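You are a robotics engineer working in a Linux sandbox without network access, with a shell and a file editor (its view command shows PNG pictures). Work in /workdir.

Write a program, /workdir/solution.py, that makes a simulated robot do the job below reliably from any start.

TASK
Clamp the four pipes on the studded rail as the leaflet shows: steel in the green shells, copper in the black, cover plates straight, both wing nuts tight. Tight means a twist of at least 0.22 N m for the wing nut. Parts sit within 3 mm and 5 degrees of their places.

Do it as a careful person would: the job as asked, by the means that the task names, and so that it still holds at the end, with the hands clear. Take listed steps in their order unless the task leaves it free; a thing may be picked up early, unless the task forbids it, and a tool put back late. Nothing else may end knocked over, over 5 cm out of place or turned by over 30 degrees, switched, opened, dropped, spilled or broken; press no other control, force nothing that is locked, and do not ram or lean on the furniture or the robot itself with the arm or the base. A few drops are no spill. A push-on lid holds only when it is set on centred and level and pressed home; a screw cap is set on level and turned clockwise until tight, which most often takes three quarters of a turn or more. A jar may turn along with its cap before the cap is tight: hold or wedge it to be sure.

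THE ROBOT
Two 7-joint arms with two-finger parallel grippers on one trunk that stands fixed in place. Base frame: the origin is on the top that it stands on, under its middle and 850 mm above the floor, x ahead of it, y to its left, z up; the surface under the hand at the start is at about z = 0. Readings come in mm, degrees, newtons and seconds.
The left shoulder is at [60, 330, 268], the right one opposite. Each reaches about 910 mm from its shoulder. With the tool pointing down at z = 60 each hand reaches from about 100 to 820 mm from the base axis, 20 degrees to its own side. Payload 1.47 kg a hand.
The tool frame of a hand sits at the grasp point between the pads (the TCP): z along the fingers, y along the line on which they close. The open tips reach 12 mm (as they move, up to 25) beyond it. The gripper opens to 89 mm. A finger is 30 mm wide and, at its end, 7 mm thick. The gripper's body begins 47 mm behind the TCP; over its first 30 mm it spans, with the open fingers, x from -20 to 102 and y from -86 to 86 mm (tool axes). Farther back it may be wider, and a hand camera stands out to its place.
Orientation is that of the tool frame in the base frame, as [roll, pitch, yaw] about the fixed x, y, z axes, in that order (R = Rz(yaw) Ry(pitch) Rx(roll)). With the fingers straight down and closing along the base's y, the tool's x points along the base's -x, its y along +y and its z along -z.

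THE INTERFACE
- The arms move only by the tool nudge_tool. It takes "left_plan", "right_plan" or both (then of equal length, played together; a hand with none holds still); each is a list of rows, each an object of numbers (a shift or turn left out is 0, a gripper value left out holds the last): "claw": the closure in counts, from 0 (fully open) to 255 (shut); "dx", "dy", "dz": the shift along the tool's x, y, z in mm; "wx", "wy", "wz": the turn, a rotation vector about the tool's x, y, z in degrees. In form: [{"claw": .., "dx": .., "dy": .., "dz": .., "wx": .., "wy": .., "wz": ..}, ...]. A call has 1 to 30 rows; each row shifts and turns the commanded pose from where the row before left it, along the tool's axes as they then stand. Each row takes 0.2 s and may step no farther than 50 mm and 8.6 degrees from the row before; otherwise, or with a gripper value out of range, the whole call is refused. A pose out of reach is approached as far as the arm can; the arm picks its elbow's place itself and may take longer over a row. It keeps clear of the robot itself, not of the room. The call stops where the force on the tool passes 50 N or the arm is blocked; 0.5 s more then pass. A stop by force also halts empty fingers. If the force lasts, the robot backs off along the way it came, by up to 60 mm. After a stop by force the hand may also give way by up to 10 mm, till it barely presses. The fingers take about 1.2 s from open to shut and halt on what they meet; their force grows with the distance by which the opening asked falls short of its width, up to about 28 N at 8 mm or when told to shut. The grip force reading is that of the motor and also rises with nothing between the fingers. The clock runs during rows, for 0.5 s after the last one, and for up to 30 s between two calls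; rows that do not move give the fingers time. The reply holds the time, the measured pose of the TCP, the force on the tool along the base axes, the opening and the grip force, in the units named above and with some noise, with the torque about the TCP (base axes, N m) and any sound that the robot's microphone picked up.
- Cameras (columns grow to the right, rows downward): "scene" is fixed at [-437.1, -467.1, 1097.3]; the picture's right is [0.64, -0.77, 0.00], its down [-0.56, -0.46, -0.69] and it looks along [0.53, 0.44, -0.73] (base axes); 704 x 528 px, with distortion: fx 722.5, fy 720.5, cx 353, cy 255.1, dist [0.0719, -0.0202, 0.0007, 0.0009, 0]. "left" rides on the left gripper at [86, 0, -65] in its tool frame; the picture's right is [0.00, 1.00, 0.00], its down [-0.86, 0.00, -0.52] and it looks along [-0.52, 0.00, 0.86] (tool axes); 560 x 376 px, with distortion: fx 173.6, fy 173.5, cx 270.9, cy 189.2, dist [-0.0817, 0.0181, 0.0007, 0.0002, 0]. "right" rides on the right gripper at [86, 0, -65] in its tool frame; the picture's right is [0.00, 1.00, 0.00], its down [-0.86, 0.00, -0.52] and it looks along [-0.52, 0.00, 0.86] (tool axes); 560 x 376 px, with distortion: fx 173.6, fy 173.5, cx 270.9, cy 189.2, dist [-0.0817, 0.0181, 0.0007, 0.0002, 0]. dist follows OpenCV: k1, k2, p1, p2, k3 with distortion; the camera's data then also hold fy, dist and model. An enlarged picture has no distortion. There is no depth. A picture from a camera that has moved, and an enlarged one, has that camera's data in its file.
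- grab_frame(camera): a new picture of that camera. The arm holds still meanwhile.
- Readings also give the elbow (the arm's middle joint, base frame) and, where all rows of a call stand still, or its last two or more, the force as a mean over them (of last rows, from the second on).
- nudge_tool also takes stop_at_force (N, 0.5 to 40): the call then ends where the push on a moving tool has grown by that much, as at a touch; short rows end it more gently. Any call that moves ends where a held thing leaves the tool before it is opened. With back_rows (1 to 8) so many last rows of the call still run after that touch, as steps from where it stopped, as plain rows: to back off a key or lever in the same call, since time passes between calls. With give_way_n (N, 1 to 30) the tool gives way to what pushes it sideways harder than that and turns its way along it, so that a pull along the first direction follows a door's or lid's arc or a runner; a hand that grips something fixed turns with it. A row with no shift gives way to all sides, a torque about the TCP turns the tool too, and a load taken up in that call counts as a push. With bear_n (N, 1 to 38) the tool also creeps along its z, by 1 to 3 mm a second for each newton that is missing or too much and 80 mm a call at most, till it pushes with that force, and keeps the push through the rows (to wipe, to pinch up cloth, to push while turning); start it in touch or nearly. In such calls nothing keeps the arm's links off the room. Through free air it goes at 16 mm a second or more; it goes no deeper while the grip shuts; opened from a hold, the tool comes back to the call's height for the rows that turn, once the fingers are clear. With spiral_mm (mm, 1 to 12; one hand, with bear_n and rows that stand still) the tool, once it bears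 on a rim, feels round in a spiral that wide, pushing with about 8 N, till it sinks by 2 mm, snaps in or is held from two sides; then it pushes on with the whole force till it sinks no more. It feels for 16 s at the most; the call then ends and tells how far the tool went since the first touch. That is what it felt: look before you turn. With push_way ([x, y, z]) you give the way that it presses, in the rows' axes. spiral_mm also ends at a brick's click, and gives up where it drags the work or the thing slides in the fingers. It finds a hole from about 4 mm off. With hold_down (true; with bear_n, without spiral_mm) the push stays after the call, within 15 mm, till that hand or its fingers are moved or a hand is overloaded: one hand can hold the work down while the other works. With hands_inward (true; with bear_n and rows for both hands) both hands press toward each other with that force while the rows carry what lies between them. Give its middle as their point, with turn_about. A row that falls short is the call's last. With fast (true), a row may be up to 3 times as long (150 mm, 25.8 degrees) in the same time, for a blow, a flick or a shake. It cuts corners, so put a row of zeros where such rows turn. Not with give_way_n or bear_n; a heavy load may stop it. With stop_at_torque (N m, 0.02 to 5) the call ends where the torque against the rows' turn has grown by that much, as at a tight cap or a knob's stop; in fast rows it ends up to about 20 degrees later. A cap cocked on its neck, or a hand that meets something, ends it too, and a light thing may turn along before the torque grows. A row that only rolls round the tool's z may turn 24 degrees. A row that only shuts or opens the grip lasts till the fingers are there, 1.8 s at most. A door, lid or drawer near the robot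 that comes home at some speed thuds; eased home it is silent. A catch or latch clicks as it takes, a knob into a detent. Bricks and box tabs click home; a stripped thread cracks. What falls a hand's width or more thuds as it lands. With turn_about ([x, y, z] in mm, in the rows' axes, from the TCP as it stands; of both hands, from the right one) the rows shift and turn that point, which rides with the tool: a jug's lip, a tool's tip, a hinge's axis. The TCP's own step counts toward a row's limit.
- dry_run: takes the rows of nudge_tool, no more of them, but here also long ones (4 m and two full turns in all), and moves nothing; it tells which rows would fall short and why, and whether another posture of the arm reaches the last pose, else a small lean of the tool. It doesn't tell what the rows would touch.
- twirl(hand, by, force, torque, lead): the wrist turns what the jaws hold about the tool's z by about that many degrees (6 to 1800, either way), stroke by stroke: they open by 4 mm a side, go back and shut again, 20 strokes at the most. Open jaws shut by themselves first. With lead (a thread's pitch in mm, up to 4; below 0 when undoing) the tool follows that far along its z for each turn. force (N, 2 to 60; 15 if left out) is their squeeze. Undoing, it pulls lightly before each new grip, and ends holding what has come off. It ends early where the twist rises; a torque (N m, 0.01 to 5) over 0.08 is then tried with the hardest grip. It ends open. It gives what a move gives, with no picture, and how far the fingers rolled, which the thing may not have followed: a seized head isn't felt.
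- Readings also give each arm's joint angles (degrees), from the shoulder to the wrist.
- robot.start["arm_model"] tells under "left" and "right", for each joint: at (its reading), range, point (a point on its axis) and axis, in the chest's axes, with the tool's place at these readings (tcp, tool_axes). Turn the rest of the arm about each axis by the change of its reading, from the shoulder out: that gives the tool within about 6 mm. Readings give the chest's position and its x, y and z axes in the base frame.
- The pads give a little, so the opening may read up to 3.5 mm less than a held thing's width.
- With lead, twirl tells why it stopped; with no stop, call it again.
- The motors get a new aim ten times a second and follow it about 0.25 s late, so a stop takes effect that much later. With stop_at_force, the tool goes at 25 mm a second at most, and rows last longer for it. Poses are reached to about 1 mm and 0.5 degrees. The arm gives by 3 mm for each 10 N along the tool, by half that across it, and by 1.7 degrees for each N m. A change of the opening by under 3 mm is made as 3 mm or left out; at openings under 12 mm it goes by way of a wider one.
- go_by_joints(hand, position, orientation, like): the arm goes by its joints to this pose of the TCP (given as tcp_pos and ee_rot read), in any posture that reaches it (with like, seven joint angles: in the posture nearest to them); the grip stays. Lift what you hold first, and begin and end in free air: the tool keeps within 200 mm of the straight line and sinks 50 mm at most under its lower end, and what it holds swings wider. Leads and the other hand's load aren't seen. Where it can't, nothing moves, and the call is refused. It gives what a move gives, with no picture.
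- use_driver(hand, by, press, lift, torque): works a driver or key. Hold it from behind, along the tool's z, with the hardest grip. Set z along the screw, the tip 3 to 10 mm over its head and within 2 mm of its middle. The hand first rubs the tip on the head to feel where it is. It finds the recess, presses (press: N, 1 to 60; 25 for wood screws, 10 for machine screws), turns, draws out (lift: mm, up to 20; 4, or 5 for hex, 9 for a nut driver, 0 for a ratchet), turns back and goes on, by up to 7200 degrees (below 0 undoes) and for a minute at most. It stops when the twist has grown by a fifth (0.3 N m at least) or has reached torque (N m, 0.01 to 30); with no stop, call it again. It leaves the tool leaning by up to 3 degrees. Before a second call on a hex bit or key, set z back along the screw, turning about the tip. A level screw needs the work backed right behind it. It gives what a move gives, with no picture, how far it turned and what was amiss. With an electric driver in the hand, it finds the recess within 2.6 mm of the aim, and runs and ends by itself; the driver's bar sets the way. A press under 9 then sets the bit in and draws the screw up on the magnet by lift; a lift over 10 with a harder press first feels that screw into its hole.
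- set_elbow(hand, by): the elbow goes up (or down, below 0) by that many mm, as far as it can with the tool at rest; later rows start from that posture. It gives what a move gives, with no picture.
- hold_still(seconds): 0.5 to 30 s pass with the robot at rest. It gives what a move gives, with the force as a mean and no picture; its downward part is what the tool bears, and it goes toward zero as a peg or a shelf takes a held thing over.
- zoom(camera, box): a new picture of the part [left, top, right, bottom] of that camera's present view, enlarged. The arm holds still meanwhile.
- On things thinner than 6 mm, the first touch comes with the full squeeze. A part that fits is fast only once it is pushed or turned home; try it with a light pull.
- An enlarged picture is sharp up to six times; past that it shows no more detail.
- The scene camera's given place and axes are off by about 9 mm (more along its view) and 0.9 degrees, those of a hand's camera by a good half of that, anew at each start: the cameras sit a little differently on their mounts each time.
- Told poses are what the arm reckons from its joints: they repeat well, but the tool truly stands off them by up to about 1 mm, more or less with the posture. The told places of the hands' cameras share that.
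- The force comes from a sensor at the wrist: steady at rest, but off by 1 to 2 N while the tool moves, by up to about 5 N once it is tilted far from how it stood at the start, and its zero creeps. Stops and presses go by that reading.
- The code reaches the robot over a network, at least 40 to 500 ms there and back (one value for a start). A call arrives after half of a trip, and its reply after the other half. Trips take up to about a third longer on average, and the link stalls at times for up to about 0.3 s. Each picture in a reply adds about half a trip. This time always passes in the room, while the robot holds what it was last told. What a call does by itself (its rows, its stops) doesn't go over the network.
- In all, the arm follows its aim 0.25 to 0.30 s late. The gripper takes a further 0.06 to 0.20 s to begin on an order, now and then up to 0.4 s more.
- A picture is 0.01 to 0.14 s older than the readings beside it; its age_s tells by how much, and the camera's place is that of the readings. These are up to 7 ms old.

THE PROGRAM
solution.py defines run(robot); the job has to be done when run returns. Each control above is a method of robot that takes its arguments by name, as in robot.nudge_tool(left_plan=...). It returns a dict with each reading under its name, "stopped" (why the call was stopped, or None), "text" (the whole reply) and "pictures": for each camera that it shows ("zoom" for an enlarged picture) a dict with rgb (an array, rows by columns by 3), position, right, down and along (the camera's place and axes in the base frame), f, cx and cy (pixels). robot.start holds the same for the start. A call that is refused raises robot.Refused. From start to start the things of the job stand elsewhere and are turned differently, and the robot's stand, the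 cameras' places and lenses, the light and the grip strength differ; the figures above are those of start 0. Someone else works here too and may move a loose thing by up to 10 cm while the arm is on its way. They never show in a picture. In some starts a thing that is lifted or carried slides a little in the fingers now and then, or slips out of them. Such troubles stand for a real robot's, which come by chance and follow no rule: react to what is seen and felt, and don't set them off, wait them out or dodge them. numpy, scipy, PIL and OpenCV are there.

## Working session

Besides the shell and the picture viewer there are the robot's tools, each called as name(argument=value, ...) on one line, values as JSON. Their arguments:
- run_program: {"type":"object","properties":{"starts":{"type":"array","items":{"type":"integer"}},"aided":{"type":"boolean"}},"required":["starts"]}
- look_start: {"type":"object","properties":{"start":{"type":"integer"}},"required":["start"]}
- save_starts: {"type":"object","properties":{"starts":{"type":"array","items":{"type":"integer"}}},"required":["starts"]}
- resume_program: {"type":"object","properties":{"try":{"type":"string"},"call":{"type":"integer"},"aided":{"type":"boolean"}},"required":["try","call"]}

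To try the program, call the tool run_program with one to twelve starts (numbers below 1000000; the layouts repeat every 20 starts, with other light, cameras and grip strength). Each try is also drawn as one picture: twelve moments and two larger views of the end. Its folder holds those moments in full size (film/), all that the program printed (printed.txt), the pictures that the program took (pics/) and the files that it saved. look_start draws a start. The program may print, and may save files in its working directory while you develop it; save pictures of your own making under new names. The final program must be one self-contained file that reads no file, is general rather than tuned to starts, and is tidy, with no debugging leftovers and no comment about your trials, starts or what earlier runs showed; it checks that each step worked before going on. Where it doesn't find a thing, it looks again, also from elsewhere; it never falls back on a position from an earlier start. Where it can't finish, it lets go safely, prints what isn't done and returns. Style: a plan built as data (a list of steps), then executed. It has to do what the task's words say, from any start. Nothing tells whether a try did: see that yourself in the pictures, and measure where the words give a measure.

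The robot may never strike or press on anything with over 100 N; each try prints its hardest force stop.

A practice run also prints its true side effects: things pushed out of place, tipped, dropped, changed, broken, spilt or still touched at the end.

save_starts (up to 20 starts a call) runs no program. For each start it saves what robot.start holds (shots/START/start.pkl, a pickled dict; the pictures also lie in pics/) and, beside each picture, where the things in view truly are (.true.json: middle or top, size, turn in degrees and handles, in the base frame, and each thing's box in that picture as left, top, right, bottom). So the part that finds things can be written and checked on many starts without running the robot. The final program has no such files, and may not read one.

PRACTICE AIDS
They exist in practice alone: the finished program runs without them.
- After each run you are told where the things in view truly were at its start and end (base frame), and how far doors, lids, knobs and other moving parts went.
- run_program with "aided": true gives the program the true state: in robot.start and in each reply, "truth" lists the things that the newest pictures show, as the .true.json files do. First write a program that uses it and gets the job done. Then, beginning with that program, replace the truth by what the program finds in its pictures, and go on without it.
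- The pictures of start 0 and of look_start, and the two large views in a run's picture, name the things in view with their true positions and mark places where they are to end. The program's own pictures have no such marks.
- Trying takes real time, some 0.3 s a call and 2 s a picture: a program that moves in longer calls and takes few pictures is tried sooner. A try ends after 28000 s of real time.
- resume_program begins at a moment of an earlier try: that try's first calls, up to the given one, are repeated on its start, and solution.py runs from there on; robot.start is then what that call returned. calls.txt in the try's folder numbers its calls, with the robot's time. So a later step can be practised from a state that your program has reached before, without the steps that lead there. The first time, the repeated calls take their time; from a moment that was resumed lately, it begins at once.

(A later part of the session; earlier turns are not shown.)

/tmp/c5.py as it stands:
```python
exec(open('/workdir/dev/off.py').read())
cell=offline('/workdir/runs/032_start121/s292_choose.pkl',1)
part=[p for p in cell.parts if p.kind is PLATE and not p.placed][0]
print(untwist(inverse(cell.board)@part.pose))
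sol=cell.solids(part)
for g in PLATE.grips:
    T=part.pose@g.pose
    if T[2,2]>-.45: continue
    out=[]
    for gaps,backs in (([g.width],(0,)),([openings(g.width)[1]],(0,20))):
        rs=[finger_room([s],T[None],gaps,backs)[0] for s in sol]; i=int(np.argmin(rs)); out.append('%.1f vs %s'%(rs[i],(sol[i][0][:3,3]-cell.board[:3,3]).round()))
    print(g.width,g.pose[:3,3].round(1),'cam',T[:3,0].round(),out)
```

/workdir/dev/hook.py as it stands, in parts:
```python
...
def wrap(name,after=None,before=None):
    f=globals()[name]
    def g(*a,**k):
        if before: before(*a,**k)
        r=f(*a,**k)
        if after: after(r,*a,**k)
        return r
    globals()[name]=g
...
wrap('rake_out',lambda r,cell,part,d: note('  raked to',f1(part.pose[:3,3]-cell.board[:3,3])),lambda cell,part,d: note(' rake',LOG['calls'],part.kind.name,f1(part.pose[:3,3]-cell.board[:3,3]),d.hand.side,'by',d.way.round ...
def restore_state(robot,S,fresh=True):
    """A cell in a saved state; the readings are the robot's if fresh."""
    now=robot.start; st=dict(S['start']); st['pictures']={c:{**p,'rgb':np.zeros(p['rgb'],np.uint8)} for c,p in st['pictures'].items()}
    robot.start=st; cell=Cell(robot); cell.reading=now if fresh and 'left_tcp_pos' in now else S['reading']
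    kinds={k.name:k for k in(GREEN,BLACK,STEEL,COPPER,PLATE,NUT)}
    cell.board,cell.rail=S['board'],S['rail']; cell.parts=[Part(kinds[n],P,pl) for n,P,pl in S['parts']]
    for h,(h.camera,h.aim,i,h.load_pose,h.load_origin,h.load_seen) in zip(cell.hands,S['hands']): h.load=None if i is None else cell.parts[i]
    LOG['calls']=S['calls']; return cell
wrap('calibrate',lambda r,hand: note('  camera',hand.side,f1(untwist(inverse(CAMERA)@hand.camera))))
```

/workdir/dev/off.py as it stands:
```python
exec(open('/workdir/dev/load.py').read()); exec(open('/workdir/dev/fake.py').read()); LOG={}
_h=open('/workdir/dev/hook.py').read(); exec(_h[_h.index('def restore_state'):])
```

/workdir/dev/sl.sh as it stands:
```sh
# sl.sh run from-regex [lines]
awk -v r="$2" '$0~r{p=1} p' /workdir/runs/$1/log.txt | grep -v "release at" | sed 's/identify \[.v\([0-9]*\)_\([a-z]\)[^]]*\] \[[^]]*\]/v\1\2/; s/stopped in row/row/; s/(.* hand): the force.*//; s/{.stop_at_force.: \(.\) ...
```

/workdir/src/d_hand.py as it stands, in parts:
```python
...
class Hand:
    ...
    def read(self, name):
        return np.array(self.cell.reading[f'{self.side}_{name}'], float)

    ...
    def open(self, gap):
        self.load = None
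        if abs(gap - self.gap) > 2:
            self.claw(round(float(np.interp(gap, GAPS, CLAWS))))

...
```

```bash
cd /workdir && python3 - <<'E'
s=open('dev/hook.py').read(); l=s[s.index("wrap('calibrate'"):]; s=s.replace(l,'').replace('def restore_state',l+'def restore_state'); open('dev/hook.py','w').write(s)
E
python3 /tmp/c5.py
```

```text
[ 154.44 -263.89   23.5     0.01   -0.01    0.09]
66.0 [ 0.  0. 18.] cam [ 0.  1. -0.] ['-12.7 vs [177.  -0. 200.]', '-21.5 vs [177.  -0. 200.]']
66.0 [ 0.  0. 18.] cam [-0. -1.  0.] ['-10.1 vs [177.  -0. 200.]', '-10.1 vs [177.  -0. 200.]']
66.0 [ 0.   0.  17.1] cam [ 0.  1. -0.] ['-12.3 vs [177.  -0. 200.]', '-21.0 vs [177.  -0. 200.]']
66.0 [ 0.   0.  17.1] cam [-0. -1.  0.] ['-10.1 vs [177.  -0. 200.]', '-10.1 vs [177.  -0. 200.]']
66.0 [ 0. 10. 18.] cam [ 0.  1. -0.] ['-12.8 vs [177.  -0. 200.]', '-21.5 vs [177.  -0. 200.]']
66.0 [ 0. 10. 18.] cam [-0. -1.  0.] ['-20.1 vs [177.  -0. 200.]', '-20.1 vs [177.  -0. 200.]']
66.0 [ 0.  10.  17.1] cam [ 0.  1. -0.] ['-12.3 vs [177.  -0. 200.]', '-21.1 vs [177.  -0. 200.]']
66.0 [ 0.  10.  17.1] cam [-0. -1.  0.] ['-20.1 vs [177.  -0. 200.]', '-20.1 vs [177.  -0. 200.]']
66.0 [  0. -10.  18.] cam [ 0.  1. -0.] ['-11.5 vs [177.  -0. 200.]', '-21.5 vs [177.  -0. 200.]']
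66.0 [  0. -10.  18.] cam [-0. -1.  0.] ['-0.1 vs [177.  -0. 200.]', '-0.1 vs [177.  -0. 200.]']
66.0 [  0.  -10.   17.1] cam [ 0.  1. -0.] ['-11.0 vs [177.  -0. 200.]', '-21.0 vs [177.  -0. 200.]']
66.0 [  0.  -10.   17.1] cam [-0. -1.  0.] ['-0.1 vs [177.  -0. 200.]', '-0.1 vs [177.  -0. 200.]']
30.0 [ 0.   0.  23.2] cam [-1.  0.  0.] ['-2.5 vs [190.  -0.  68.]', '-10.0 vs [177.  -0. 200.]']
30.0 [ 0.   0.  23.2] cam [ 1. -0. -0.] ['-2.5 vs [190.  -0.  68.]', '-10.0 vs [177.  -0. 200.]']
30.0 [ 0.   0.  22.3] cam [-1.  0.  0.] ['-3.1 vs [190.  -0.  68.]', '-9.6 vs [177.  -0. 200.]']
30.0 [ 0.   0.  22.3] cam [ 1. -0. -0.] ['-3.1 vs [190.  -0.  68.]', '-9.6 vs [177.  -0. 200.]']
30.0 [-10.    0.   23.2] cam [-1.  0.  0.] ['-7.6 vs [177.  -0. 200.]', '-13.6 vs [177.  -0. 200.]']
30.0 [-10.    0.   23.2] cam [ 1. -0. -0.] ['-7.6 vs [177.  -0. 200.]', '-13.6 vs [177.  -0. 200.]']
30.0 [-10.    0.   22.3] cam [-1.  0.  0.] ['-7.2 vs [177.  -0. 200.]', '-13.6 vs [177.  -0. 200.]']
30.0 [-10.    0.   22.3] cam [ 1. -0. -0.] ['-7.2 vs [177.  -0. 200.]', '-13.6 vs [177.  -0. 200.]']
30.0 [10.   0.  23.2] cam [-1.  0.  0.] ['-2.5 vs [190.  -0.  68.]', '-4.9 vs [190.  -0.  68.]']
30.0 [10.   0.  23.2] cam [ 1. -0. -0.] ['-2.5 vs [190.  -0.  68.]', '-4.9 vs [190.  -0.  68.]']
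30.0 [10.   0.  22.3] cam [-1.  0.  0.] ['-3.1 vs [190.  -0.  68.]', '-5.6 vs [190.  -0.  68.]']
30.0 [10.   0.  22.3] cam [ 1. -0. -0.] ['-3.1 vs [190.  -0.  68.]', '-5.6 vs [190.  -0.  68.]']
```

```bash
cd /workdir && bash dev/sl.sh 032_start120 "Done: black shell, grooves down, on the right" 75 | grep -v "q -0\|  rail"; echo; bash dev/sl.sh 032_start124 "Done: cover plate on the left" 40 | grep -v "q -0\|  rail"
```

```text
## 499 call 275 Done: black shell, grooves down, on the right stud
 take 275 cover plate [154.7 -330 23.6] right FINAL w 30.0 o 46 at [0 0 -2.4] lean 0 -> 0 goal [-0 62.5 183.3] tip 0
 v071r -> [154.3 -329.9 23.5] yaw -0.1 up [0 -0 1.] q 0.60 err [-0.6 -0.4 -0.5] (yaw -90.0 tilt 0)
 gap 30.0 force [-0.5 0.1 -0.1] [0.4 0 -0.5 0 -0.1 0 ]
 in hand 72 [0 -0.2 0.1] [-0.2 0 0.8] gap 30.0 err [-0.6 -0.3 -0.5] (yaw -90.0 tilt 0)
 move 285 {} [20.4 18.3 177.7] turn 0 gap 0 F [4 3.4 4.3] 2.0s stopped (right hand): the held thing left the tool; the commanded pose
## 517 call 285 cover plate on the left stud: the cover plate slipped out of the fingers
 v074e -> [153.6 -327.3 25.3] yaw 157.9 up [0.07 0.11 0.99] q 0.02 err [-23.2 -21.7 6.3] (yaw -112.0 tilt 18)
 v075e -> [177 -305.2 22.3] yaw 156.8 up [-0.08 0.13 0.99] q 0.57 err [0.1 0.3 3.3] (yaw -112.0 tilt 18)
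 take 289 cover plate [177 -305.2 22.3] right FINAL w 66.0 o 74 at [0 10 -2.4] lean 9 -> 0 goal [-0 62.5 183.3] tip 0
 v076r -> [176.9 -305.3 19.3] yaw 157.5 up [0.03 0.26 0.97] q 0.64 err [0 0.2 0.3] (yaw -112.0 tilt 18)
## 525 call 292 cover plate on the left stud: the cover plate needs another grip
 take 293 cover plate [154.8 -265 23.6] right FINAL w 66.0 o 82 at [0 -10 -2.4] lean 0 -> 0 goal [-0 62.5 183.3] tip 0
 v077r -> [154.1 -262.5 23.5] yaw 178.4 up [-0 0 1.] q 0.60 err [-0.7 -0.9 -0.5] (yaw -91.0 tilt 0)
## 535 call 298 cover plate on the left stud: the cover plate needs another grip
 rake 299 cover plate [176.9 -305.3 19.3] right by [29 -8 0.] tool z [-0.18 -0.18 -0.97] y [-0.71 0.71 0 ] tip z 23.0
 v078r -> [176.7 -304.6 19.3] yaw 158.7 up [0 0.32 0.95] q 0.45 err [-0.2 0.9 0.3] (yaw -112.0 tilt 18)
 v079r -> [177.4 -305.6 23.7] yaw 159.5 up [0.17 -0.09 0.98] q 0.27 err [0.5 -0.1 4.7] (yaw -112.0 tilt 18)
## 556 call 311 cover plate on the left stud: the cover plate is not where it was
 v082e -> [176.7 -305.7 20.3] yaw 157.8 up [-0.04 0.17 0.98] q 0.35 err [-0.1 -0.2 1.3] (yaw -112.0 tilt 18)
 v083e -> [16.8 -85 14.5] yaw 1.1 up [-0 0 1.] q 0.36 err [-138.1 176.5 -9.5] (yaw -91.0 tilt 0)
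 v084e -> [185.4 -225.9 19.1] yaw 3.6 up [-0.11 0.24 0.96] q 0.11 err [30.5 35.6 -4.9] (yaw -91.0 tilt 0)
 v087e -> [176.9 -306.1 19.7] yaw 158.4 up [-0.02 0.31 0.95] q 0.55 err [0.1 -0.6 0.7] (yaw -112.0 tilt 18)
 rake 321 cover plate [176.9 -306.1 19.7] right by [29 -8 0.] tool z [0.13 0.48 -0.87] y [-0.97 0.26 0 ] tip z 23.0
 v088r -> [176.9 -305.3 19.3] yaw 159.1 up [0.01 0.31 0.95] q 0.60 err [0 0.2 0.3] (yaw -112.0 tilt 18)
 v089r -> [176 -317.7 23.3] yaw 161.1 up [0.01 0.06 1 ] q 0.22 err [-1.8 -13.2 8.3] (yaw -110.0 tilt 0)
## 584 call 332 cover plate on the left stud: the cover plate is not where it was
 v092e -> [177.4 -306.7 23.1] yaw 163.9 up [0.22 0.08 0.97] q 0.40 err [-0.4 -2.1 8.1] (yaw -110.0 tilt 0)
 v093e -> [192.7 -227.1 19.9] yaw 4.2 up [-0.13 0.28 0.95] q 0.10 err [37.8 34.4 -4.1] (yaw -91.0 tilt 0)
 v094e -> [19.2 -84.5 15.3] yaw -0.9 up [0.06 0.03 1 ] q 0.27 err [-135.6 177.1 -8.7] (yaw -91.0 tilt 0)
 v097e -> [177.1 -303.9 14.5] yaw 160.1 up [-0 -0 1.] q 0.52 err [-0.8 0.6 -0.5] (yaw -110.0 tilt 0)
 take 343 cover plate [177.1 -303.9 14.5] right FINAL w 66.0 o 82 at [0 10 -1.4] lean 0 -> 0 goal [-0 62.5 183.3] tip 0
 v098r -> [177.4 -303.9 15.1] yaw 160.3 up [-0 -0.03 1 ] q 0.62 err [-0.5 0.6 0.1] (yaw -110.0 tilt 0)
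 gap 66.1 force [-0.9 -0.2 -0.1] [-0.3 0 -0.7 0 0.2 0 ]
 in hand 99 [-0 -2 0.1] [-1.3 0.1 1.1] gap 66.1 err [0.3 0.7 0.1] (yaw -110.0 tilt 0)
 in hand 100 [-0 -0.8 0.2] [-1 0 0.7] gap 66.1 err [0.5 0.9 0.8] (yaw -90.0 tilt 2)
 move 357 {'bear_n': 4} [-0.1 1 -17.8] turn -0 gap 66 F [-1.1 -1.2 4 ] 3.4s 
 rail ['v101_measuremounted-r-cover'] [235.3 249.7 -0 ] -0.2 q 0.44
 on rail v101_measuremounted-r-cover [0.6 0.1 0 -0 0 0.2] q 0.53 err [-0.1 0.2 0.3] (yaw -90.0 tilt 0)
## 626 call 360 Done: cover plate on the left stud
 rake 360 cover plate [154.1 -262.5 23.5] right by [-106 -28 0.] tool z [-0.48 0.13 -0.87] y [0.26 0.97 0 ] tip z 23.0
 v102r -> [154.6 -261.9 23.5] yaw -1.4 up [0 0 1.] q 0.60 err [-0.3 -0.4 -0.5] (yaw -91.0 tilt 0)
 v103r -> [82.6 -273.2 14.5] yaw 173.8 up [0 0 1.] q 0.13 err [-11.2 1.3 -0.5] (yaw -96.0 tilt 0)
## 653 call 372 cover plate on the right stud: the cover plate is not where it was
 v107e -> [94.1 -274.2 14.5] yaw 173.9 up [0 -0 1.] q 0.55 err [0.2 0.3 -0.5] (yaw -96.0 tilt 0)
 rake 378 cover plate [94.1 -274.2 14.5] right by [-55 -95 0.] tool z [0.48 0.13 -0.87] y [-0.26 0.97 0 ] tip z 23.0
 v108r -> [93.2 -275.2 14.5] yaw -5.7 up [0 0 1.] q 0.48 err [-0.6 -0.7 -0.5] (yaw -96.0 tilt 0)
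## 682 call 389 cover plate on the right stud: the cover plate is not where it was
 v113e -> [94.6 -273.8 14.5] yaw 173.8 up [0 0 1.] q 0.43 err [0.7 0.7 -0.5] (yaw -96.0 tilt 0)
 rake 394 cover plate [94.6 -273.8 14.5] right by [-78 -78 0.] tool z [0.22 0.13 -0.97] y [0.84 0.48 0.26] tip z 23.0
 v114r -> [93.9 -274.6 14.5] yaw -6.2 up [-0 0 1.] q 0.55 err [0 -0.1 -0.5] (yaw -96.0 tilt 0)
## 710 call 405 cover plate on the right stud: the cover plate is not where it was
 v119e -> [94.8 -274.4 14.5] yaw 173.9 up [0 -0 1.] q 0.56 err [0.9 0.1 -0.5] (yaw -96.0 tilt 0)
 rake 410 cover plate [94.8 -274.4 14.5] right by [-78 -78 0.] tool z [0.22 0.13 -0.97] y [-0.84 -0.48 -0.26] tip z 23.0
 v120r -> [94 -275 14.5] yaw -6.2 up [0 -0 1.] q 0.47 err [0.1 -0.5 -0.5] (yaw -96.0 tilt 0)
## 738 call 421 cover plate on the right stud: the cover plate is not where it was
 v125e -> [94 -273.1 14.5] yaw -6.2 up [-0 -0 1.] q 0.47 err [0.1 1.5 -0.5] (yaw -96.0 tilt 0)
 rake 426 cover plate [94 -273.1 14.5] right by [-55 -95 0.] tool z [0.25 0.07 -0.97] y [-0.26 0.97 0 ] tip z 23.0
 v126r -> [93.7 -274.8 14.5] yaw -6.1 up [-0 -0 1.] q 0.55 err [-0.2 -0.3 -0.5] (yaw -96.0 tilt 0)

## 675 call 356 Done: cover plate on the left stud
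 rake 356 cover plate [156.8 -261 23.5] right by [58 -16 0.] tool z [0.48 0.13 -0.87] y [-0.84 -0.22 -0.5 ] tip z 23.0
 v086r -> [153.9 -264.1 23.5] yaw -0.2 up [-0 -0 1.] q 0.57 err [-1.5 0.3 -0.5] (yaw -90.0 tilt 0)
## 690 call 361 cover plate on the right stud: the cover plate needs another push
 rake 361 cover plate [153.9 -264.1 23.5] right by [-106 -28 0.] tool z [-0.25 0.07 -0.97] y [0.26 0.97 0 ] tip z 23.0
 v087r -> [156.6 -263.5 23.5] yaw -0.0 up [0 -0 1.] q 0.61 err [1.2 1 -0.5] (yaw -90.0 tilt 0)
 v088r -> [80.8 -277.2 15.9] yaw -1.3 up [-0.08 0.04 1 ] q 0.07 err [-15.7 1.2 0.9] (yaw -91.0 tilt 0)
## 721 call 374 cover plate on the right stud: the cover plate is not where it was
 v092e -> [98 -275.2 15.3] yaw 178.9 up [0 -0 1.] q 0.59 err [1.5 3.2 0.3] (yaw -91.0 tilt 0)
 rake 380 cover plate [98 -275.2 15.3] right by [-78 -78 0.] tool z [0.26 -0 -0.97] y [-0 -1 0.] tip z 23.0
 v093r -> [96.7 -279.3 18.5] yaw -1.4 up [0.06 -0 1 ] q 0.61 err [0.3 -0.9 3.5] (yaw -91.0 tilt 0)
## 736 call 384 cover plate on the right stud: the cover plate needs another push
 take 384 cover plate [96.7 -279.3 18.5] right FINAL w 30.0 o 38 at [0 0 -2.4] lean 4 -> 0 goal [0.1 -62.5 183.3] tip 0
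 v094r -> [97.2 -279.1 18.7] yaw -0.5 up [0.05 -0.04 1 ] q 0.46 err [0.8 -0.7 3.7] (yaw -91.0 tilt 0)
## 749 call 392 cover plate on the right stud: the fingers did not get hold of the cover plate
 take 392 cover plate [97.2 -279.1 18.7] right FINAL w 30.0 o 38 at [10 0 -2.4] lean 4 -> 0 goal [0.1 -62.5 183.3] tip 0
 v095r -> [97.7 -272.6 15.3] yaw 0.5 up [-0 0 1.] q 0.57 err [1.3 1.8 0.3] (yaw -90.0 tilt 0)
## 756 call 395 cover plate on the right stud: the cover plate needs another grip
 rake 395 cover plate [97.7 -272.6 15.3] right by [-78 -78 0.] tool z [0.22 0.13 -0.97] y [0.84 0.48 0.26] tip z 23.0
 v096r -> [98.2 -274.4 15.3] yaw 0.1 up [0 0 1.] q 0.57 err [1.8 0 0.3] (yaw -90.0 tilt 0)
## 780 call 406 cover plate on the right stud: the cover plate is not where it was
 v101e -> [98.1 -273.5 21.7] yaw 0.5 up [-0 0 1.] q 0.52 err [1.6 0.9 6.7] (yaw -90.0 tilt 0)
 rake 411 cover plate [98.1 -273.5 21.7] left by [-78 -78 0.] tool z [0.13 0.22 -0.97] y [-0.48 -0.84 -0.26] tip z 23.0
 v102r -> [99.8 -276.5 19.9] yaw 0.9 up [0.08 -0.03 1 ] q 0.29 err [3.3 -2.1 4.9] (yaw -90.0 tilt 0)
## 796 call 417 cover plate on the right stud: the cover plate is not where it was
 v106e -> [96.9 -277.1 18.7] yaw -180.0 up [-0.07 -0.05 1 ] q 0.63 err [0.5 -2.7 3.7] (yaw -90.0 tilt 0)
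 take 426 cover plate [96.9 -277.1 18.7] right FINAL w 30.0 o 38 at [0 0 -2.4] lean 5 -> 0 goal [0.1 -62.5 183.3] tip 0
 v107r -> [98.4 -275.6 20.1] yaw 179.7 up [-0.07 -0 1 ] q 0.36 err [1.9 -1.2 5.1] (yaw -90.0 tilt 0)
## 813 call 429 cover plate on the right stud: the cover plate is not where it was
 v111e -> [94.9 -271.7 14.5] yaw -179.8 up [0 0 1.] q 0.53 err [-1.5 2.7 -0.5] (yaw -90.0 tilt 0)
 rake 434 cover plate [94.9 -271.7 14.5] right by [-78 -78 0.] tool z [0.13 0.22 -0.97] y [0.48 0.84 0.26] tip z 23.0
```

```bash
cd /workdir; wc -l src/*.py; ls dev; ls runs | tail -20; cat dev/mk.sh; cat dev/sl.sh
```

```text
   85 src/a_head.py
  122 src/b_arm.py
  263 src/c_shapes.py
  289 src/d_hand.py
  162 src/e1_view.py
  152 src/e2_fit.py
  173 src/e3_find.py
  127 src/e4_setup.py
  220 src/f_choose.py
  247 src/g_handle.py
  108 src/h_job.py
 1948 total
arm1.py
blind.py
cal1.py
cal2.py
cal3.py
cal4.py
cal5.py
cal6.py
cal7.py
cal8.py
dry.py
dryall.sh
embed.py
f1.py
fake.py
geo1.py
geo2.py
geo3.py
geo4.py
hook.py
kin.py
lay.py
lib2.py
load.py
mk.sh
mont.py
moves.py
near.py
nl.sh
nutdry.sh
off.py
p1.py
p2.py
p3.py
p4.py
plan1.py
plib.py
q1.py
q2.py
q3.py
q4.py
q5.py
r1.py
r2.py
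r3.py
r4.py
sal.py
show.py
sl.sh
state.py
stopnut.py
sub.py
t1.py
t2.py
t3.py
t4.py
t5.py
tmp.py
truth.py
vis.py
028_start67
028_start69
029_start100
029_start101
029_start107
029_start110
029_start111
029_start113
029_start116
029_start118
030_start45
031_start45
032_start120
032_start121
032_start122
032_start123
032_start124
032_start125
032_start126
032_start127
#!/bin/bash
cd /workdir; cat src/*.py "$@" > solution.py
# sl.sh run from-regex [lines]
awk -v r="$2" '$0~r{p=1} p' /workdir/runs/$1/log.txt | grep -v "release at" | sed 's/identify \[.v\([0-9]*\)_\([a-z]\)[^]]*\] \[[^]]*\]/v\1\2/; s/stopped in row/row/; s/(.* hand): the force.*//; s/{.stop_at_force.: \(.\)}/f\1/; s/ T \[[^]]*\]//; s/  */ /g; s/\[ /[/g; s/\. / /g' | cut -c1-150 | head -${3:-40}
```

```bash
cd /workdir; cat src/a_head.py src/b_arm.py src/c_shapes.py
```

```text
"""Clamps four pipes on the studded rail, in the order of the leaflet.

The hand cameras find every part by fitting its shape to the picture. Each grip and
each path is checked against a model of the bench before the arm moves, and each
placed part is measured before the next one is fetched. The job itself is PLAN, at
the end of the file. Lengths are in mm, angles in degrees, poses 4 x 4 matrices.
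"""
import contextlib
import heapq
import itertools
from dataclasses import dataclass, field

import cv2
import numpy as np
from scipy.spatial.transform import Rotation


class Trouble(Exception):
    """A step did not go as it should."""


class Refusal(Trouble):
    """The robot declined a call, and nothing moved."""


# ---------------------------------------------------------------- poses

def shift(x=0.0, y=0.0, z=0.0):
    pose = np.eye(4)
    pose[:3, 3] = x, y, z
    return pose


def twist(six):
    """The pose given by a shift and a rotation vector."""
    pose = shift(*six[:3])
    pose[:3, :3] = cv2.Rodrigues(np.radians(np.array(six[3:], float)))[0]
    return pose


def turn(x=0.0, y=0.0, z=0.0):
    return twist([0, 0, 0, x, y, z])


def untwist(pose):
    return np.r_[pose[:3, 3], Rotation.from_matrix(pose[:3, :3]).as_rotvec(degrees=True)]


def inverse(pose):
    back = np.eye(4)
    back[:3, :3] = pose[:3, :3].T
    back[:3, 3] = -pose[:3, 3] @ pose[:3, :3]
    return back


def apply(pose, points):
    """Points carried by a pose, or by each of a stack of poses."""
    moved = np.asarray(points, float) @ np.swapaxes(pose[..., :3, :3], -1, -2)
    return moved + (pose[..., None, :3, 3] if pose.ndim > 2 else pose[:3, 3])


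def apart(a, b):
    """The distance and the angle between two poses."""
    six = untwist(inverse(a) @ b)
    return np.linalg.norm(six[:3]), np.linalg.norm(six[3:])


def angle(a, b):
    return np.degrees(np.arccos(np.clip(np.dot(unit(a), unit(b)), -1, 1)))


def unit(vectors):
    vectors = np.asarray(vectors, float)
    return vectors / (np.linalg.norm(vectors, axis=-1, keepdims=True) + 1e-12)


def aligning(a, b):
    """The smallest turn that takes direction a to direction b."""
    return turn(*unit(np.cross(a, b)) * angle(a, b))


UP = np.array([0.0, 0.0, 1.0])
DOWN = turn(y=180)      # the tool pointing down, its camera toward -x


# ---------------------------------------------------------------- room and robot as solids

def box(low, high, frame=np.eye(4)):
    """A solid as its middle's pose and its half sizes."""
    low, high = np.array(low, float), np.array(high, float)
    return frame @ shift(*(low + high) / 2), np.abs(high - low) / 2


def moved(frame, boxes):
    return [(frame @ pose, half) for pose, half in boxes]


def distance_to_boxes(points, boxes):
    """Each point's distance from the nearest box, below 0 inside one."""
    flat = points.reshape(-1, 3).astype(np.float32)
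    nearest = np.full(len(flat), 1e3, np.float32)
    for pose, half in boxes:
        back = inverse(pose).astype(np.float32)
        over = np.abs(back[:3, :3] @ flat.T + back[:3, 3:]) - half.astype(np.float32)[:, None]
        outside = np.sqrt((np.maximum(over, 0) ** 2).sum(0))
        nearest = np.minimum(nearest, outside + np.minimum(over.max(0), 0))
    return nearest.reshape(points.shape[:-1])


def distance_between_balls(a, a_radius, b, b_radius):
    """The least gap between two sets of balls, for each of a stack of postures."""
    square = (a ** 2).sum(-1)[..., :, None] + (b ** 2).sum(-1)[..., None, :] - 2 * a @ np.swapaxes(b, -1, -2)
    return (np.sqrt(np.maximum(square, 0)) - a_radius[:, None] - b_radius).min((-1, -2))


def finger_reach(gap):
    """How far the finger tips stand beyond the tool point at this opening."""
    return np.sqrt(55.0 ** 2 - (gap / 2 - 9) ** 2) - 30.0


def gripper_balls(gap):
    """The gripper as balls (x, y, z, radius) in the tool frame; all but the fingers have a margin."""
    y, z = gap / 2, finger_reach(gap)
    side = [(x, y + 3.3, z - back, 3.4) for x in np.linspace(-12.6, 12.6, 5) for back in (3.4, 10, 18, 27, 36)]
    side += [(x, y + out, z, 0) for x in (-15.5, 15.5) for out in (0, 6.6)]
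    side += [(0, y + 7.5, z - 14, 6.5), (0, y + 9, z - 25, 7), (0, y + 12, z - 35, 9),
             (9, y + 11, z - 46, 12), (-9, y + 11, z - 46, 12), (0, y + 19, z - 52, 13),
             (0, y + 26, z - 63, 19.5), (0, y / 2 + 37, z / 2 - 77, 19),
             (0, 14, -69, 23), (0, 30, -69, 23), (0, 22, -92, 32), (0, 12, -118, 40)]
    side += [(84, 6, -78, 14), (96, 6, -79, 15), (91, 6, -89, 14), (-44, 7, -89, 18), (-44, 7, -108, 18), (0, 42, -162, 14)]
    middle = [(0, 0, -69, 23), (0, 0, -150, 45), (70, 0, -95, 12), (55, 0, -106, 12), (40, 0, -117, 12)]
    return np.array(side + [(x, -y, z, r) for x, y, z, r in side] + middle)


# The right arm, stretched upward, as (link, x, y, z, radius) from its shoulder; the left is its mirror image.
ARM_BALLS = np.array([
    (0, 0, 0, -262, 62), (0, 0, 0, -200, 48), (0, 0, 0, -160, 48), (0, 0, 0, -120, 48), (1, 0, 0, -70, 50),
    (1, 0, 0, 0, 54), (1, 0, 40, 0, 50), (2, 0, 90, 0, 50), (2, 0, 95, 60, 48), (2, 0, 55, 120, 48),
    (2, 0, 0, 170, 48), (3, 0, 0, 240, 50), (3, 52, -20, 293, 50), (4, 52, -85, 293, 46), (4, 15, -85, 340, 44),
    (4, -25, -20, 385, 48), (4, -25, 0, 440, 44), (5, -25, 0, 490, 42), (5, -25, -35, 550, 42),
    (5, -25, -72, 600, 40), (5, -25, -72, 635, 40), (6, -25, -10, 635, 42), (6, -101, 0, 605, 42),
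    (6, -101, 0, 650, 42), (6, -101, 0, 700, 42)], float)
MAST_BALLS = np.array([(-10 - 0.33 * h, 0, 120 + h, 32 + 0.02 * h) for h in range(0, 560, 35)]
                      + [(-140, y, 790, 90) for y in (-50, 50)] + [(0, 0, 35, 58)], float)
ROBOT_FEET = [box((-110, -32, 92), (75, 32, 120)),
              *[box((-r, -r, 0), (r, r, top), shift(x, y) @ turn(z=yaw))
                for x, y, r, top in ((0, 0, 42, 90), (60, 330, 47, 12), (60, -330, 47, 12)) for yaw in (0, 30, 60)]]


class Chain:
    """An arm's kinematics, for many postures at once."""

    def __init__(self, model, chest, mirrored):
        self.limits = np.array(model['range']) - [(0, 0), (0, 0), (0, 0), (-30, 2), (0, 0), (0, 0), (-6, 6)]
        self.points, self.axes = apply(chest, model['point']), unit(model['axis']) @ chest[:3, :3].T
        tool = shift(*model['tcp'])
        tool[:3, :3] = Rotation.from_matrix(np.transpose(model['tool_axes'])).as_matrix()
        upright = self.links(-np.array([model['at']]))[0]
        self.points = np.array([apply(link, point) for link, point in zip(upright, self.points)])
        self.axes = np.array([link[:3, :3] @ axis for link, axis in zip(upright, self.axes)])
        self.tool_at_zero = upright[7] @ chest @ tool
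        self.ball_link, self.ball_radius = ARM_BALLS[:, 0].astype(int), ARM_BALLS[:, 4]
        self.ball_centre = self.points[0] + ARM_BALLS[:, 1:4] * (1, -1 if mirrored else 1, 1)

    def links(self, joints):
        poses = np.tile(np.eye(4), (len(joints), 8, 1, 1))
        for i, (axis, point) in enumerate(zip(self.axes, self.points)):
            cross, angles = np.cross(np.eye(3), axis), np.radians(joints[:, i])[:, None, None]
            step = poses[:, i + 1]
            step[:, :3, :3] += np.sin(angles) * cross + (1 - np.cos(angles)) * (cross @ cross)
            step[:, :3, 3] = point - step[:, :3, :3] @ point
            poses[:, i + 1] = poses[:, i] @ step
        return poses

    def tool(self, joints):
        return self.links(np.array([joints], float))[0, 7] @ self.tool_at_zero

    def balls(self, joints):
        """The arm's ball centres and the tool's poses."""
        links = self.links(joints)
        own = links[:, self.ball_link]
        return (own[..., :3, :3] @ self.ball_centre[..., None])[..., 0] + own[..., :3, 3], links[:, 7] @ self.tool_at_zero

    def solve(self, goal, seeds, rounds=30):
        """From each seed, the nearby posture that puts the tool at the goal, and whether there is one."""
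        joints = np.array(seeds, float)
        for _ in range(rounds):
            links = self.links(joints)
            tool = links[:, 7] @ self.tool_at_zero
            spin = Rotation.from_matrix(goal[:3, :3] @ np.swapaxes(tool[:, :3, :3], 1, 2)).as_rotvec()
            error = np.c_[(goal[:3, 3] - tool[:, :3, 3]) / 300, spin]
            size = np.linalg.norm(error, axis=1)
            if size.max() < 1e-4:
                break
            axes = (links[:, :7, :3, :3] @ self.axes[..., None])[..., 0]
            points = (links[:, :7, :3, :3] @ self.points[..., None])[..., 0] + links[:, :7, :3, 3]
            slopes = np.concatenate([np.cross(axes, tool[:, None, :3, 3] - points) / 300, axes], 2)
            damped = np.swapaxes(slopes, 1, 2) @ slopes + (1e-5 + 0.05 * size ** 2)[:, None, None] * np.eye(6)
            joints += np.degrees(slopes @ np.linalg.solve(damped, error[..., None]))[..., 0]
        middle = self.limits.mean(1)
        return (joints - middle + 180) % 360 - 180 + middle, size < 1e-3

    def slack(self, joints):
        """How far the joint nearest to its end is from it."""
        return np.minimum(joints - self.limits[:, 0], self.limits[:, 1] - joints).min(-1)



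# ---------------------------------------------------------------- shapes

def arc(x, y, radius, first=0, last=360, count=25):
    angles = np.radians(np.linspace(first, last, count))[:count - (last - first == 360)]
    return list(np.c_[x + radius * np.cos(angles), y + radius * np.sin(angles)])


def rectangle(x0, y0, x1, y1):
    return [(x0, y0), (x1, y0), (x1, y1), (x0, y1)]


class Prism:
    """An outline drawn out along its frame's z, from low to high."""
    CELL = 0.25

    def __init__(self, outline, low, high, frame=np.eye(4)):
        outline = np.array(outline, float)
        if cv2.contourArea(outline.astype(np.float32), True) < 0:
            outline = outline[::-1]
        self.outline, self.low, self.high, self.frame = outline, low, high, frame
        self.rings = [apply(frame, np.c_[outline, np.full(len(outline), z)]) for z in (low, high)]
        self.origin = outline.min(0) - 1
        self.mask = np.zeros(((np.ptp(outline, axis=0) + 2) / self.CELL).astype(int)[::-1], np.uint8)
        cv2.fillPoly(self.mask, [np.round((outline - self.origin) / self.CELL).astype(np.int32)], 1)

    def holds(self, points):
        local = apply(inverse(self.frame), points.reshape(-1, 3))
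        cell = np.clip((local[:, :2] - self.origin) / self.CELL + 0.5, 0, np.array(self.mask.shape[::-1]) - 1).astype(int)
        within = (self.mask[cell[:, 1], cell[:, 0]] > 0) & (local[:, 2] > self.low) & (local[:, 2] < self.high)
        return within.reshape(points.shape[:-1])

    def edges(self):
        """Each edge as its ends, the normals of the two faces that meet there, and whether it is sharp."""
        (lower, upper), axis = self.rings, self.frame[:3, 2]
        sides = unit(np.cross(np.roll(lower, -1, 0) - lower, axis))
        for i, side in enumerate(sides):
            following = (i + 1) % len(sides)
            yield lower[i], lower[following], side, -axis, True
            yield upper[i], upper[following], side, axis, True
            yield lower[i], upper[i], side, sides[i - 1], angle(side, sides[i - 1]) > 50


class Shape:
    """Prisms put together, and further edges on them."""

    def __init__(self, prisms, edges=(), spacing=1.5):
        self.prisms, self.spacing = prisms, spacing
        samples = []
        for a, b, first, second, sharp in [edge for prism in prisms for edge in prism.edges()] + list(edges):
            count = max(1, round(np.linalg.norm(b - a) / spacing))
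            samples += [np.r_[a + (b - a) * (i + 0.5) / count, unit(b - a), first, second, sharp] for i in range(count)]
        samples = np.array(samples, float)
        samples = samples[~self.holds(samples[:, :3] + 0.5 * unit(samples[:, 6:9] + samples[:, 9:12]))]
        self.points, self.ways, self.first, self.second = np.split(samples[:, :12], 4, 1)
        self.sharp = samples[:, 12] > 0
        self.corners = np.vstack([ring for prism in prisms for ring in prism.rings] or [self.points])
        self.half = np.abs(self.corners).max(0)

    def holds(self, points):
        return np.any([np.zeros(points.shape[:-1], bool)] + [prism.holds(points) for prism in self.prisms], 0)


def mark(outline, z, facing, closed=True):
    """The edges of an outline on a level face that looks up (1) or down (-1)."""
    line = np.array([(x, y, z) for x, y in outline + outline[:closed]], float)
    return [(a, b, facing * UP, facing * UP, True) for a, b in zip(line, line[1:])]


def bore(radius, half_depth, middle=0.0):
    """The two mouths of a hole along z."""
    return [edge for side in (1, -1) for edge in mark(arc(0, 0, radius, count=17), middle + side * half_depth, side)]


UPRIGHT = turn(x=90)    # the frame of an outline in x and z


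def shell_shape(length, height, groove_x, groove_radius):
    top = height / 2
    rim = np.degrees(np.arcsin(0.5 / groove_radius))
    grooves = [p for x in (groove_x, -groove_x) for p in arc(x, top + 0.5, groove_radius, -rim, rim - 180, 13)]
    outline = [(-length / 2, top), (-length / 2, -top), (length / 2, -top), (length / 2, top)] + grooves
    return Shape([Prism(outline, -15, 15, UPRIGHT)], bore(5.2, top))


def nut_shape():
    wing = np.array([(7.3, 1.3), (12, 2.6), (19.5, 10.3), (20.4, 12.8), (19.8, 17.5), (18.5, 20), (16, 20.9),
                     (12.2, 20), (11, 18.8), (7.3, 10.5)]) - (0, 10.45)
    return Shape([Prism(arc(0, 0, 8), -10.45, 0.05)] + [Prism(wing * (side, 1), -1.9, 1.9, UPRIGHT) for side in (1, -1)],
                 bore(4.1, 5.25, -5.2), spacing=1.0)


# ---------------------------------------------------------------- parts and the ways to hold them

@dataclass(eq=False)
class Grip:
    pose: np.ndarray        # the tool in the part's frame
    width: float
    cost: float
    final: bool             # whether the part may be mounted in this grip
    up: np.ndarray = None   # for a grip that suits only one way of lying, the part's upward direction then


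def list_grips(shape, axis, width, headings, offsets, depths, final=True, middle=0.0, risk=0.0):
    """The grips that close along one of the shape's axes, without meeting anything wider."""
    closing = np.eye(3)[axis]
    others = np.delete(np.arange(3), axis)
    grid = middle * closing[None]
    for other in others:
        steps = np.arange(-shape.half[other] + 0.25, shape.half[other], 0.5 if shape.half[other] < 25 else 1.0)
        grid = (grid[:, None] + np.outer(steps, np.eye(3)[other])).reshape(-1, 3)
    faces = [grid[shape.holds(grid + side * closing * (width / 2 - 0.3))] for side in (1, -1)]
    wider = grid[shape.holds(grid + closing * (width / 2 + 1)) | shape.holds(grid - closing * (width / 2 + 1))]
    for heading, offset, depth in itertools.product(headings, offsets, depths):
        along = twist([0, 0, 0, *closing * heading])[:3, :3] @ -np.eye(3)[others[1]]
        across = np.cross(closing, along)
        under = [face[np.abs(face @ across - offset) < 15] for face in faces]
        if min(map(len, under)) == 0:
            continue
        tip = max((face @ along).min() for face in under) + depth
        held = min((face[face @ along < tip] for face in under), key=len)
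        if ((np.abs(wider @ across - offset) < 17) & (wider @ along < tip + 1)).any() or tip - (grid @ along).min() > 55:
            continue
        bite = np.minimum(tip - held @ along, 16 - np.abs(held @ across - offset))
        cost = 8 / min(bite.max(), 7.5) + 4 / (np.ptp(held @ across) + 4) + np.linalg.norm(held.mean(0)) / 20 + abs(offset) / 20
        for side in (1, -1):
            pose = shift(*middle * closing + offset * across + (tip - finger_reach(width)) * along)
            pose[:3, :3] = np.transpose([side * across, side * closing, along])
            yield Grip(pose, width, cost + risk + 0.4 * (width > 50) + (width > 75), final)


@dataclass(eq=False)
class Kind:
    name: str
    colour: str
    shape: Shape
    grips: list
    rests: list             # the turns in which it can lie
    twins: list             # the turns that leave it as it was
    count: int = 2
    homes: tuple = ()       # where the board has places for it
    cap_tint: tuple = ()    # for a pipe, the weights of red, green and blue that bring out its caps
    solids: list = None
    grain: float = 2.0      # the mesh of the coarse search
    trials: int = 5         # how many of its best matches are fitted closely
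    least: float = 0.3      # the least quality of a true fit

    def __post_init__(self):
        half = self.shape.half
        self.yaw_step = 180 / np.ceil(0.9 * half[0] / self.grain)
        self.solids = self.solids or [box(-half, half)]
        radius = max(half.min(), 6.0)
        spans = np.maximum(half - radius, 0)
        places = [np.linspace(-span, span, int(np.ceil(1.5 * span / radius)) + 1) for span in spans]
        self.balls = np.array([(*centre, radius * 1.2) for centre in itertools.product(*places)])


ALL_ROUND, HALF_TURN = range(0, 360, 15), [np.eye(4), turn(z=180)]


def shell_kind(colour, *sizes):
    shape = shell_shape(*sizes)
    grips = [grip for axis in range(3) for grip in list_grips(
        shape, axis, 2 * shape.half[axis], ALL_ROUND, (0, 10, -10, 22, -22), (5.2, 6.6, 9, 12, 17))]
    return Kind(colour + ' shell', colour, shape, grips, [np.eye(4), turn(x=180), turn(x=90), turn(y=90)], HALF_TURN, 4)


def pipe_kind(metal, diameter, slots, cap_tint):
    radius = diameter / 2
    shape = Shape([Prism(arc(0, 0, radius), -110, 110, turn(y=90))], spacing=2.5)
    grips = list(list_grips(shape, 1, diameter, (0, 15, -15, 30, -30), (0, 15, -15, 30, -30), (8, 10)))
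    half = np.array([110, radius * 0.95, radius * 0.35])
    return Kind(metal + ' pipe', metal, shape, grips, [np.eye(4)], HALF_TURN, homes=[(55, y, 20 + radius) for y in slots],
                cap_tint=cap_tint, solids=[box(-half, half, turn(x=roll)) for roll in range(0, 180, 45)], least=0.25)


def plate_kind():
    shape = Shape([Prism(rectangle(-33, -15, 33, 15), -2.5, 2.5)], bore(4.5, 2.5))
    grips = [grip for axis in (0, 1) for grip in list_grips(shape, axis, 2 * shape.half[axis], (0, 180), (0, 10, -10), (3.7, 4.6))]
    return Kind('cover plate', 'steel', shape, grips, [np.eye(4)], HALF_TURN + [turn(x=180), turn(y=180)],
                homes=[(155, -265, 23), (155, -330, 23)], least=0.4)


def wing_end_grips(shape):
    """Grips on the ends of a lying nut's wings, so deep that they also catch a wing that has sunk to the ground."""
    leans = (0, 23, 0.0), (0, 15, 0.2), (0, 7, 0.4), (15, 6, 1.0), (30, 2, 1.0), (45, 0, 1.0), (60, -2, 1.3)
    for tilt, twin, side, camera, (lean, beyond, cost) in itertools.product((90, 120), HALF_TURN, (0, 180), (90, -90), leans):
        nut = turn(x=tilt) @ twin
        ground = shift(0, apply(nut, (0, 0, 4))[1], apply(nut, shape.corners)[:, 2].min() + 0.7)
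        corner = turn(z=side) @ shift(y=beyond) @ turn(x=-lean) @ shift(0, -15.5, finger_reach(40.8))
        yield Grip(inverse(nut) @ ground @ corner @ turn(z=camera) @ DOWN, 40.8, cost, False, nut[2, :3])


def nut_kind():
    shape = nut_shape()
    grips = [*list_grips(shape, 1, 3.8, (0,), (0,), (9,)), *wing_end_grips(shape),
             *list_grips(shape, 0, 40.8, ALL_ROUND, (0, 7, -7, 10, -10, 13, -13), (4.5, 6, 7.5), final=False, risk=3),
             *list_grips(shape, 2, 10.5, ALL_ROUND, (0, 8, -8, 12, -12), (3, 4.6), final=False, middle=-5.2),
             *list_grips(shape, 2, 20.9, ALL_ROUND, (0, 6, -6), (6, 8, 12), final=False, risk=4)]
    rests = [np.eye(4), turn(x=120)] + [turn(y=roll) @ turn(x=90) for roll in (0, 17, -17)]
    return Kind('wing nut', 'brass', shape, grips, rests, HALF_TURN, grain=1.2, trials=8,
                solids=[box((-8, -8, -10.5), (8, 8, 0)), box((-20.4, -2, -7), (20.4, 2, 10.5))])


GREEN, BLACK = shell_kind('green', 82, 18, 24, 12.7), shell_kind('black', 68, 14.5, 20, 9.2)
STEEL, COPPER = pipe_kind('steel', 25, (245, 301), (1.5, 0.5, -2)), pipe_kind('copper', 18, (354, 404), (2, -4, 2))
PLATE, NUT = plate_kind(), nut_kind()


@dataclass(eq=False)
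class Part:
    kind: Kind
    pose: np.ndarray
    placed: bool = False
    shunned: list = field(default_factory=list)     # the grips that have failed on it

    def solids(self):
        return moved(self.pose, self.kind.solids)


# ---------------------------------------------------------------- the fixture, seen from the middle of the rail's foot

STUD_Y, STUD_TIP, BOARD_TOP, SEAT = 62.5, 196.0, 12.0, 116.0
TABLE = box((-1000, -2000, -100), (2000, 2000, 0))
BOARD = box((-105, -425, 0), (285, 417, BOARD_TOP))
BOARD_SHAPE = Shape([Prism(rectangle(-105, -425, 285, 417), 0, BOARD_TOP)], spacing=6)
BLOCKS = [box((130, y - 12, 0), (180, y + 12, 21)) for y in (-265, -330)]
SUPPORTS = [BOARD, *BLOCKS, box((-27, 232, 0), (137, 414, 20))]
SPOTS = [(x, y, BOARD_TOP) for x, y in ((190, -340), (-20, -330), (-30, -150), (-110, 20), (72, 0), (55, 325), (-130, 200), (70, -500))]


def rail_shape():
    """The rail's top, with its middle at the height of the seats."""
    studs = [Prism(arc(0, y, 4), 0, STUD_TIP - SEAT) for y in (-STUD_Y, STUD_Y)]
    plates = [Prism(rectangle(-42, y - 20, 42, y + 20), -3, 0) for y in (-STUD_Y, STUD_Y)]
    marks = mark(arc(0, 0, 9.5), -3, 1)
    for side in (1, -1):
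        marks += mark([(-7, 40 * side), (-7, 27 * side), (7, 27 * side), (7, 40 * side)], -3, 1, closed=False)
        marks += mark([(-40, 100 * side), (40, 100 * side)], -3, 1, closed=False)
    return Shape(studs + plates, marks)


def finger_shape(gap):
    """The outer edges of the fingers' ends as the hand's camera sees them, in the tool's frame."""
    x, y, z = np.eye(3)
    edges = [((16, 6.63, -5), (16, 6.63, -28), x, y), ((16, 2.5, -3.35), (16, 6, -3.35), x, z),
             ((10, 0.4, -1.15), (-10, 0.4, -1.15), -y, z), ((-16.15, 0.4, -5), (-16.15, 0.4, -23), -y, -x),
             ((5.1, 13.5, -11), (5.1, 13.5, -28), x, y), ((5.1, 9.5, -9.5), (5.1, 12.5, -9.5), x, z)]
    tip = np.array([0.75, gap / 2, finger_reach(gap)])
    return Shape([], [((tip + a) * side, (tip + b) * side, first * side, second * side, False)
                      for a, b, first, second in edges for side in ((1, 1, 1), (1, -1, 1))], spacing=0.6)


RAIL = rail_shape()
RAIL_SOLIDS = [box((-50, -100, 0), (50, 100, SEAT)), *[box((-4, y - 4, SEAT), (4, y + 4, STUD_TIP)) for y in (-STUD_Y, STUD_Y)],
               *[box((-30, y - 20, SEAT), (30, y + 20, 121)) for y in (-STUD_Y, STUD_Y)]]
FLAT_FIXTURE = [BOARD, *BLOCKS, *[box((x - 12, 222, 0), (x + 12, 424, 40)) for x in (-15, 125)]]
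TALL_FIXTURE = [
    *[box((95, y - 7, 0), (285, y + 7, 66)) for y in (-198, 198)], box((95, -210, 62), (285, 210, 74)),
    box((0, -212, -14), (302, 212, 1), shift(96, 0, 73) @ turn(y=-60)), box((170, -140, 62), (275, 140, 280)),
    box((311, -900, 0), (450, 900, 105)), box((-150, -900, 0), (450, -525, 70)), box((-150, -900, 0), (450, -640, 260)),
    box((-150, 490, 0), (450, 900, 80)), box((50, 540, 0), (450, 900, 260)), box((450, -1500, 0), (600, 1500, 1500))]
UNSEEN = [box((150, -900, 0), (900, 900, 210)), box((440, -900, 0), (900, 900, 335))]      # kept clear of until the board is found
```

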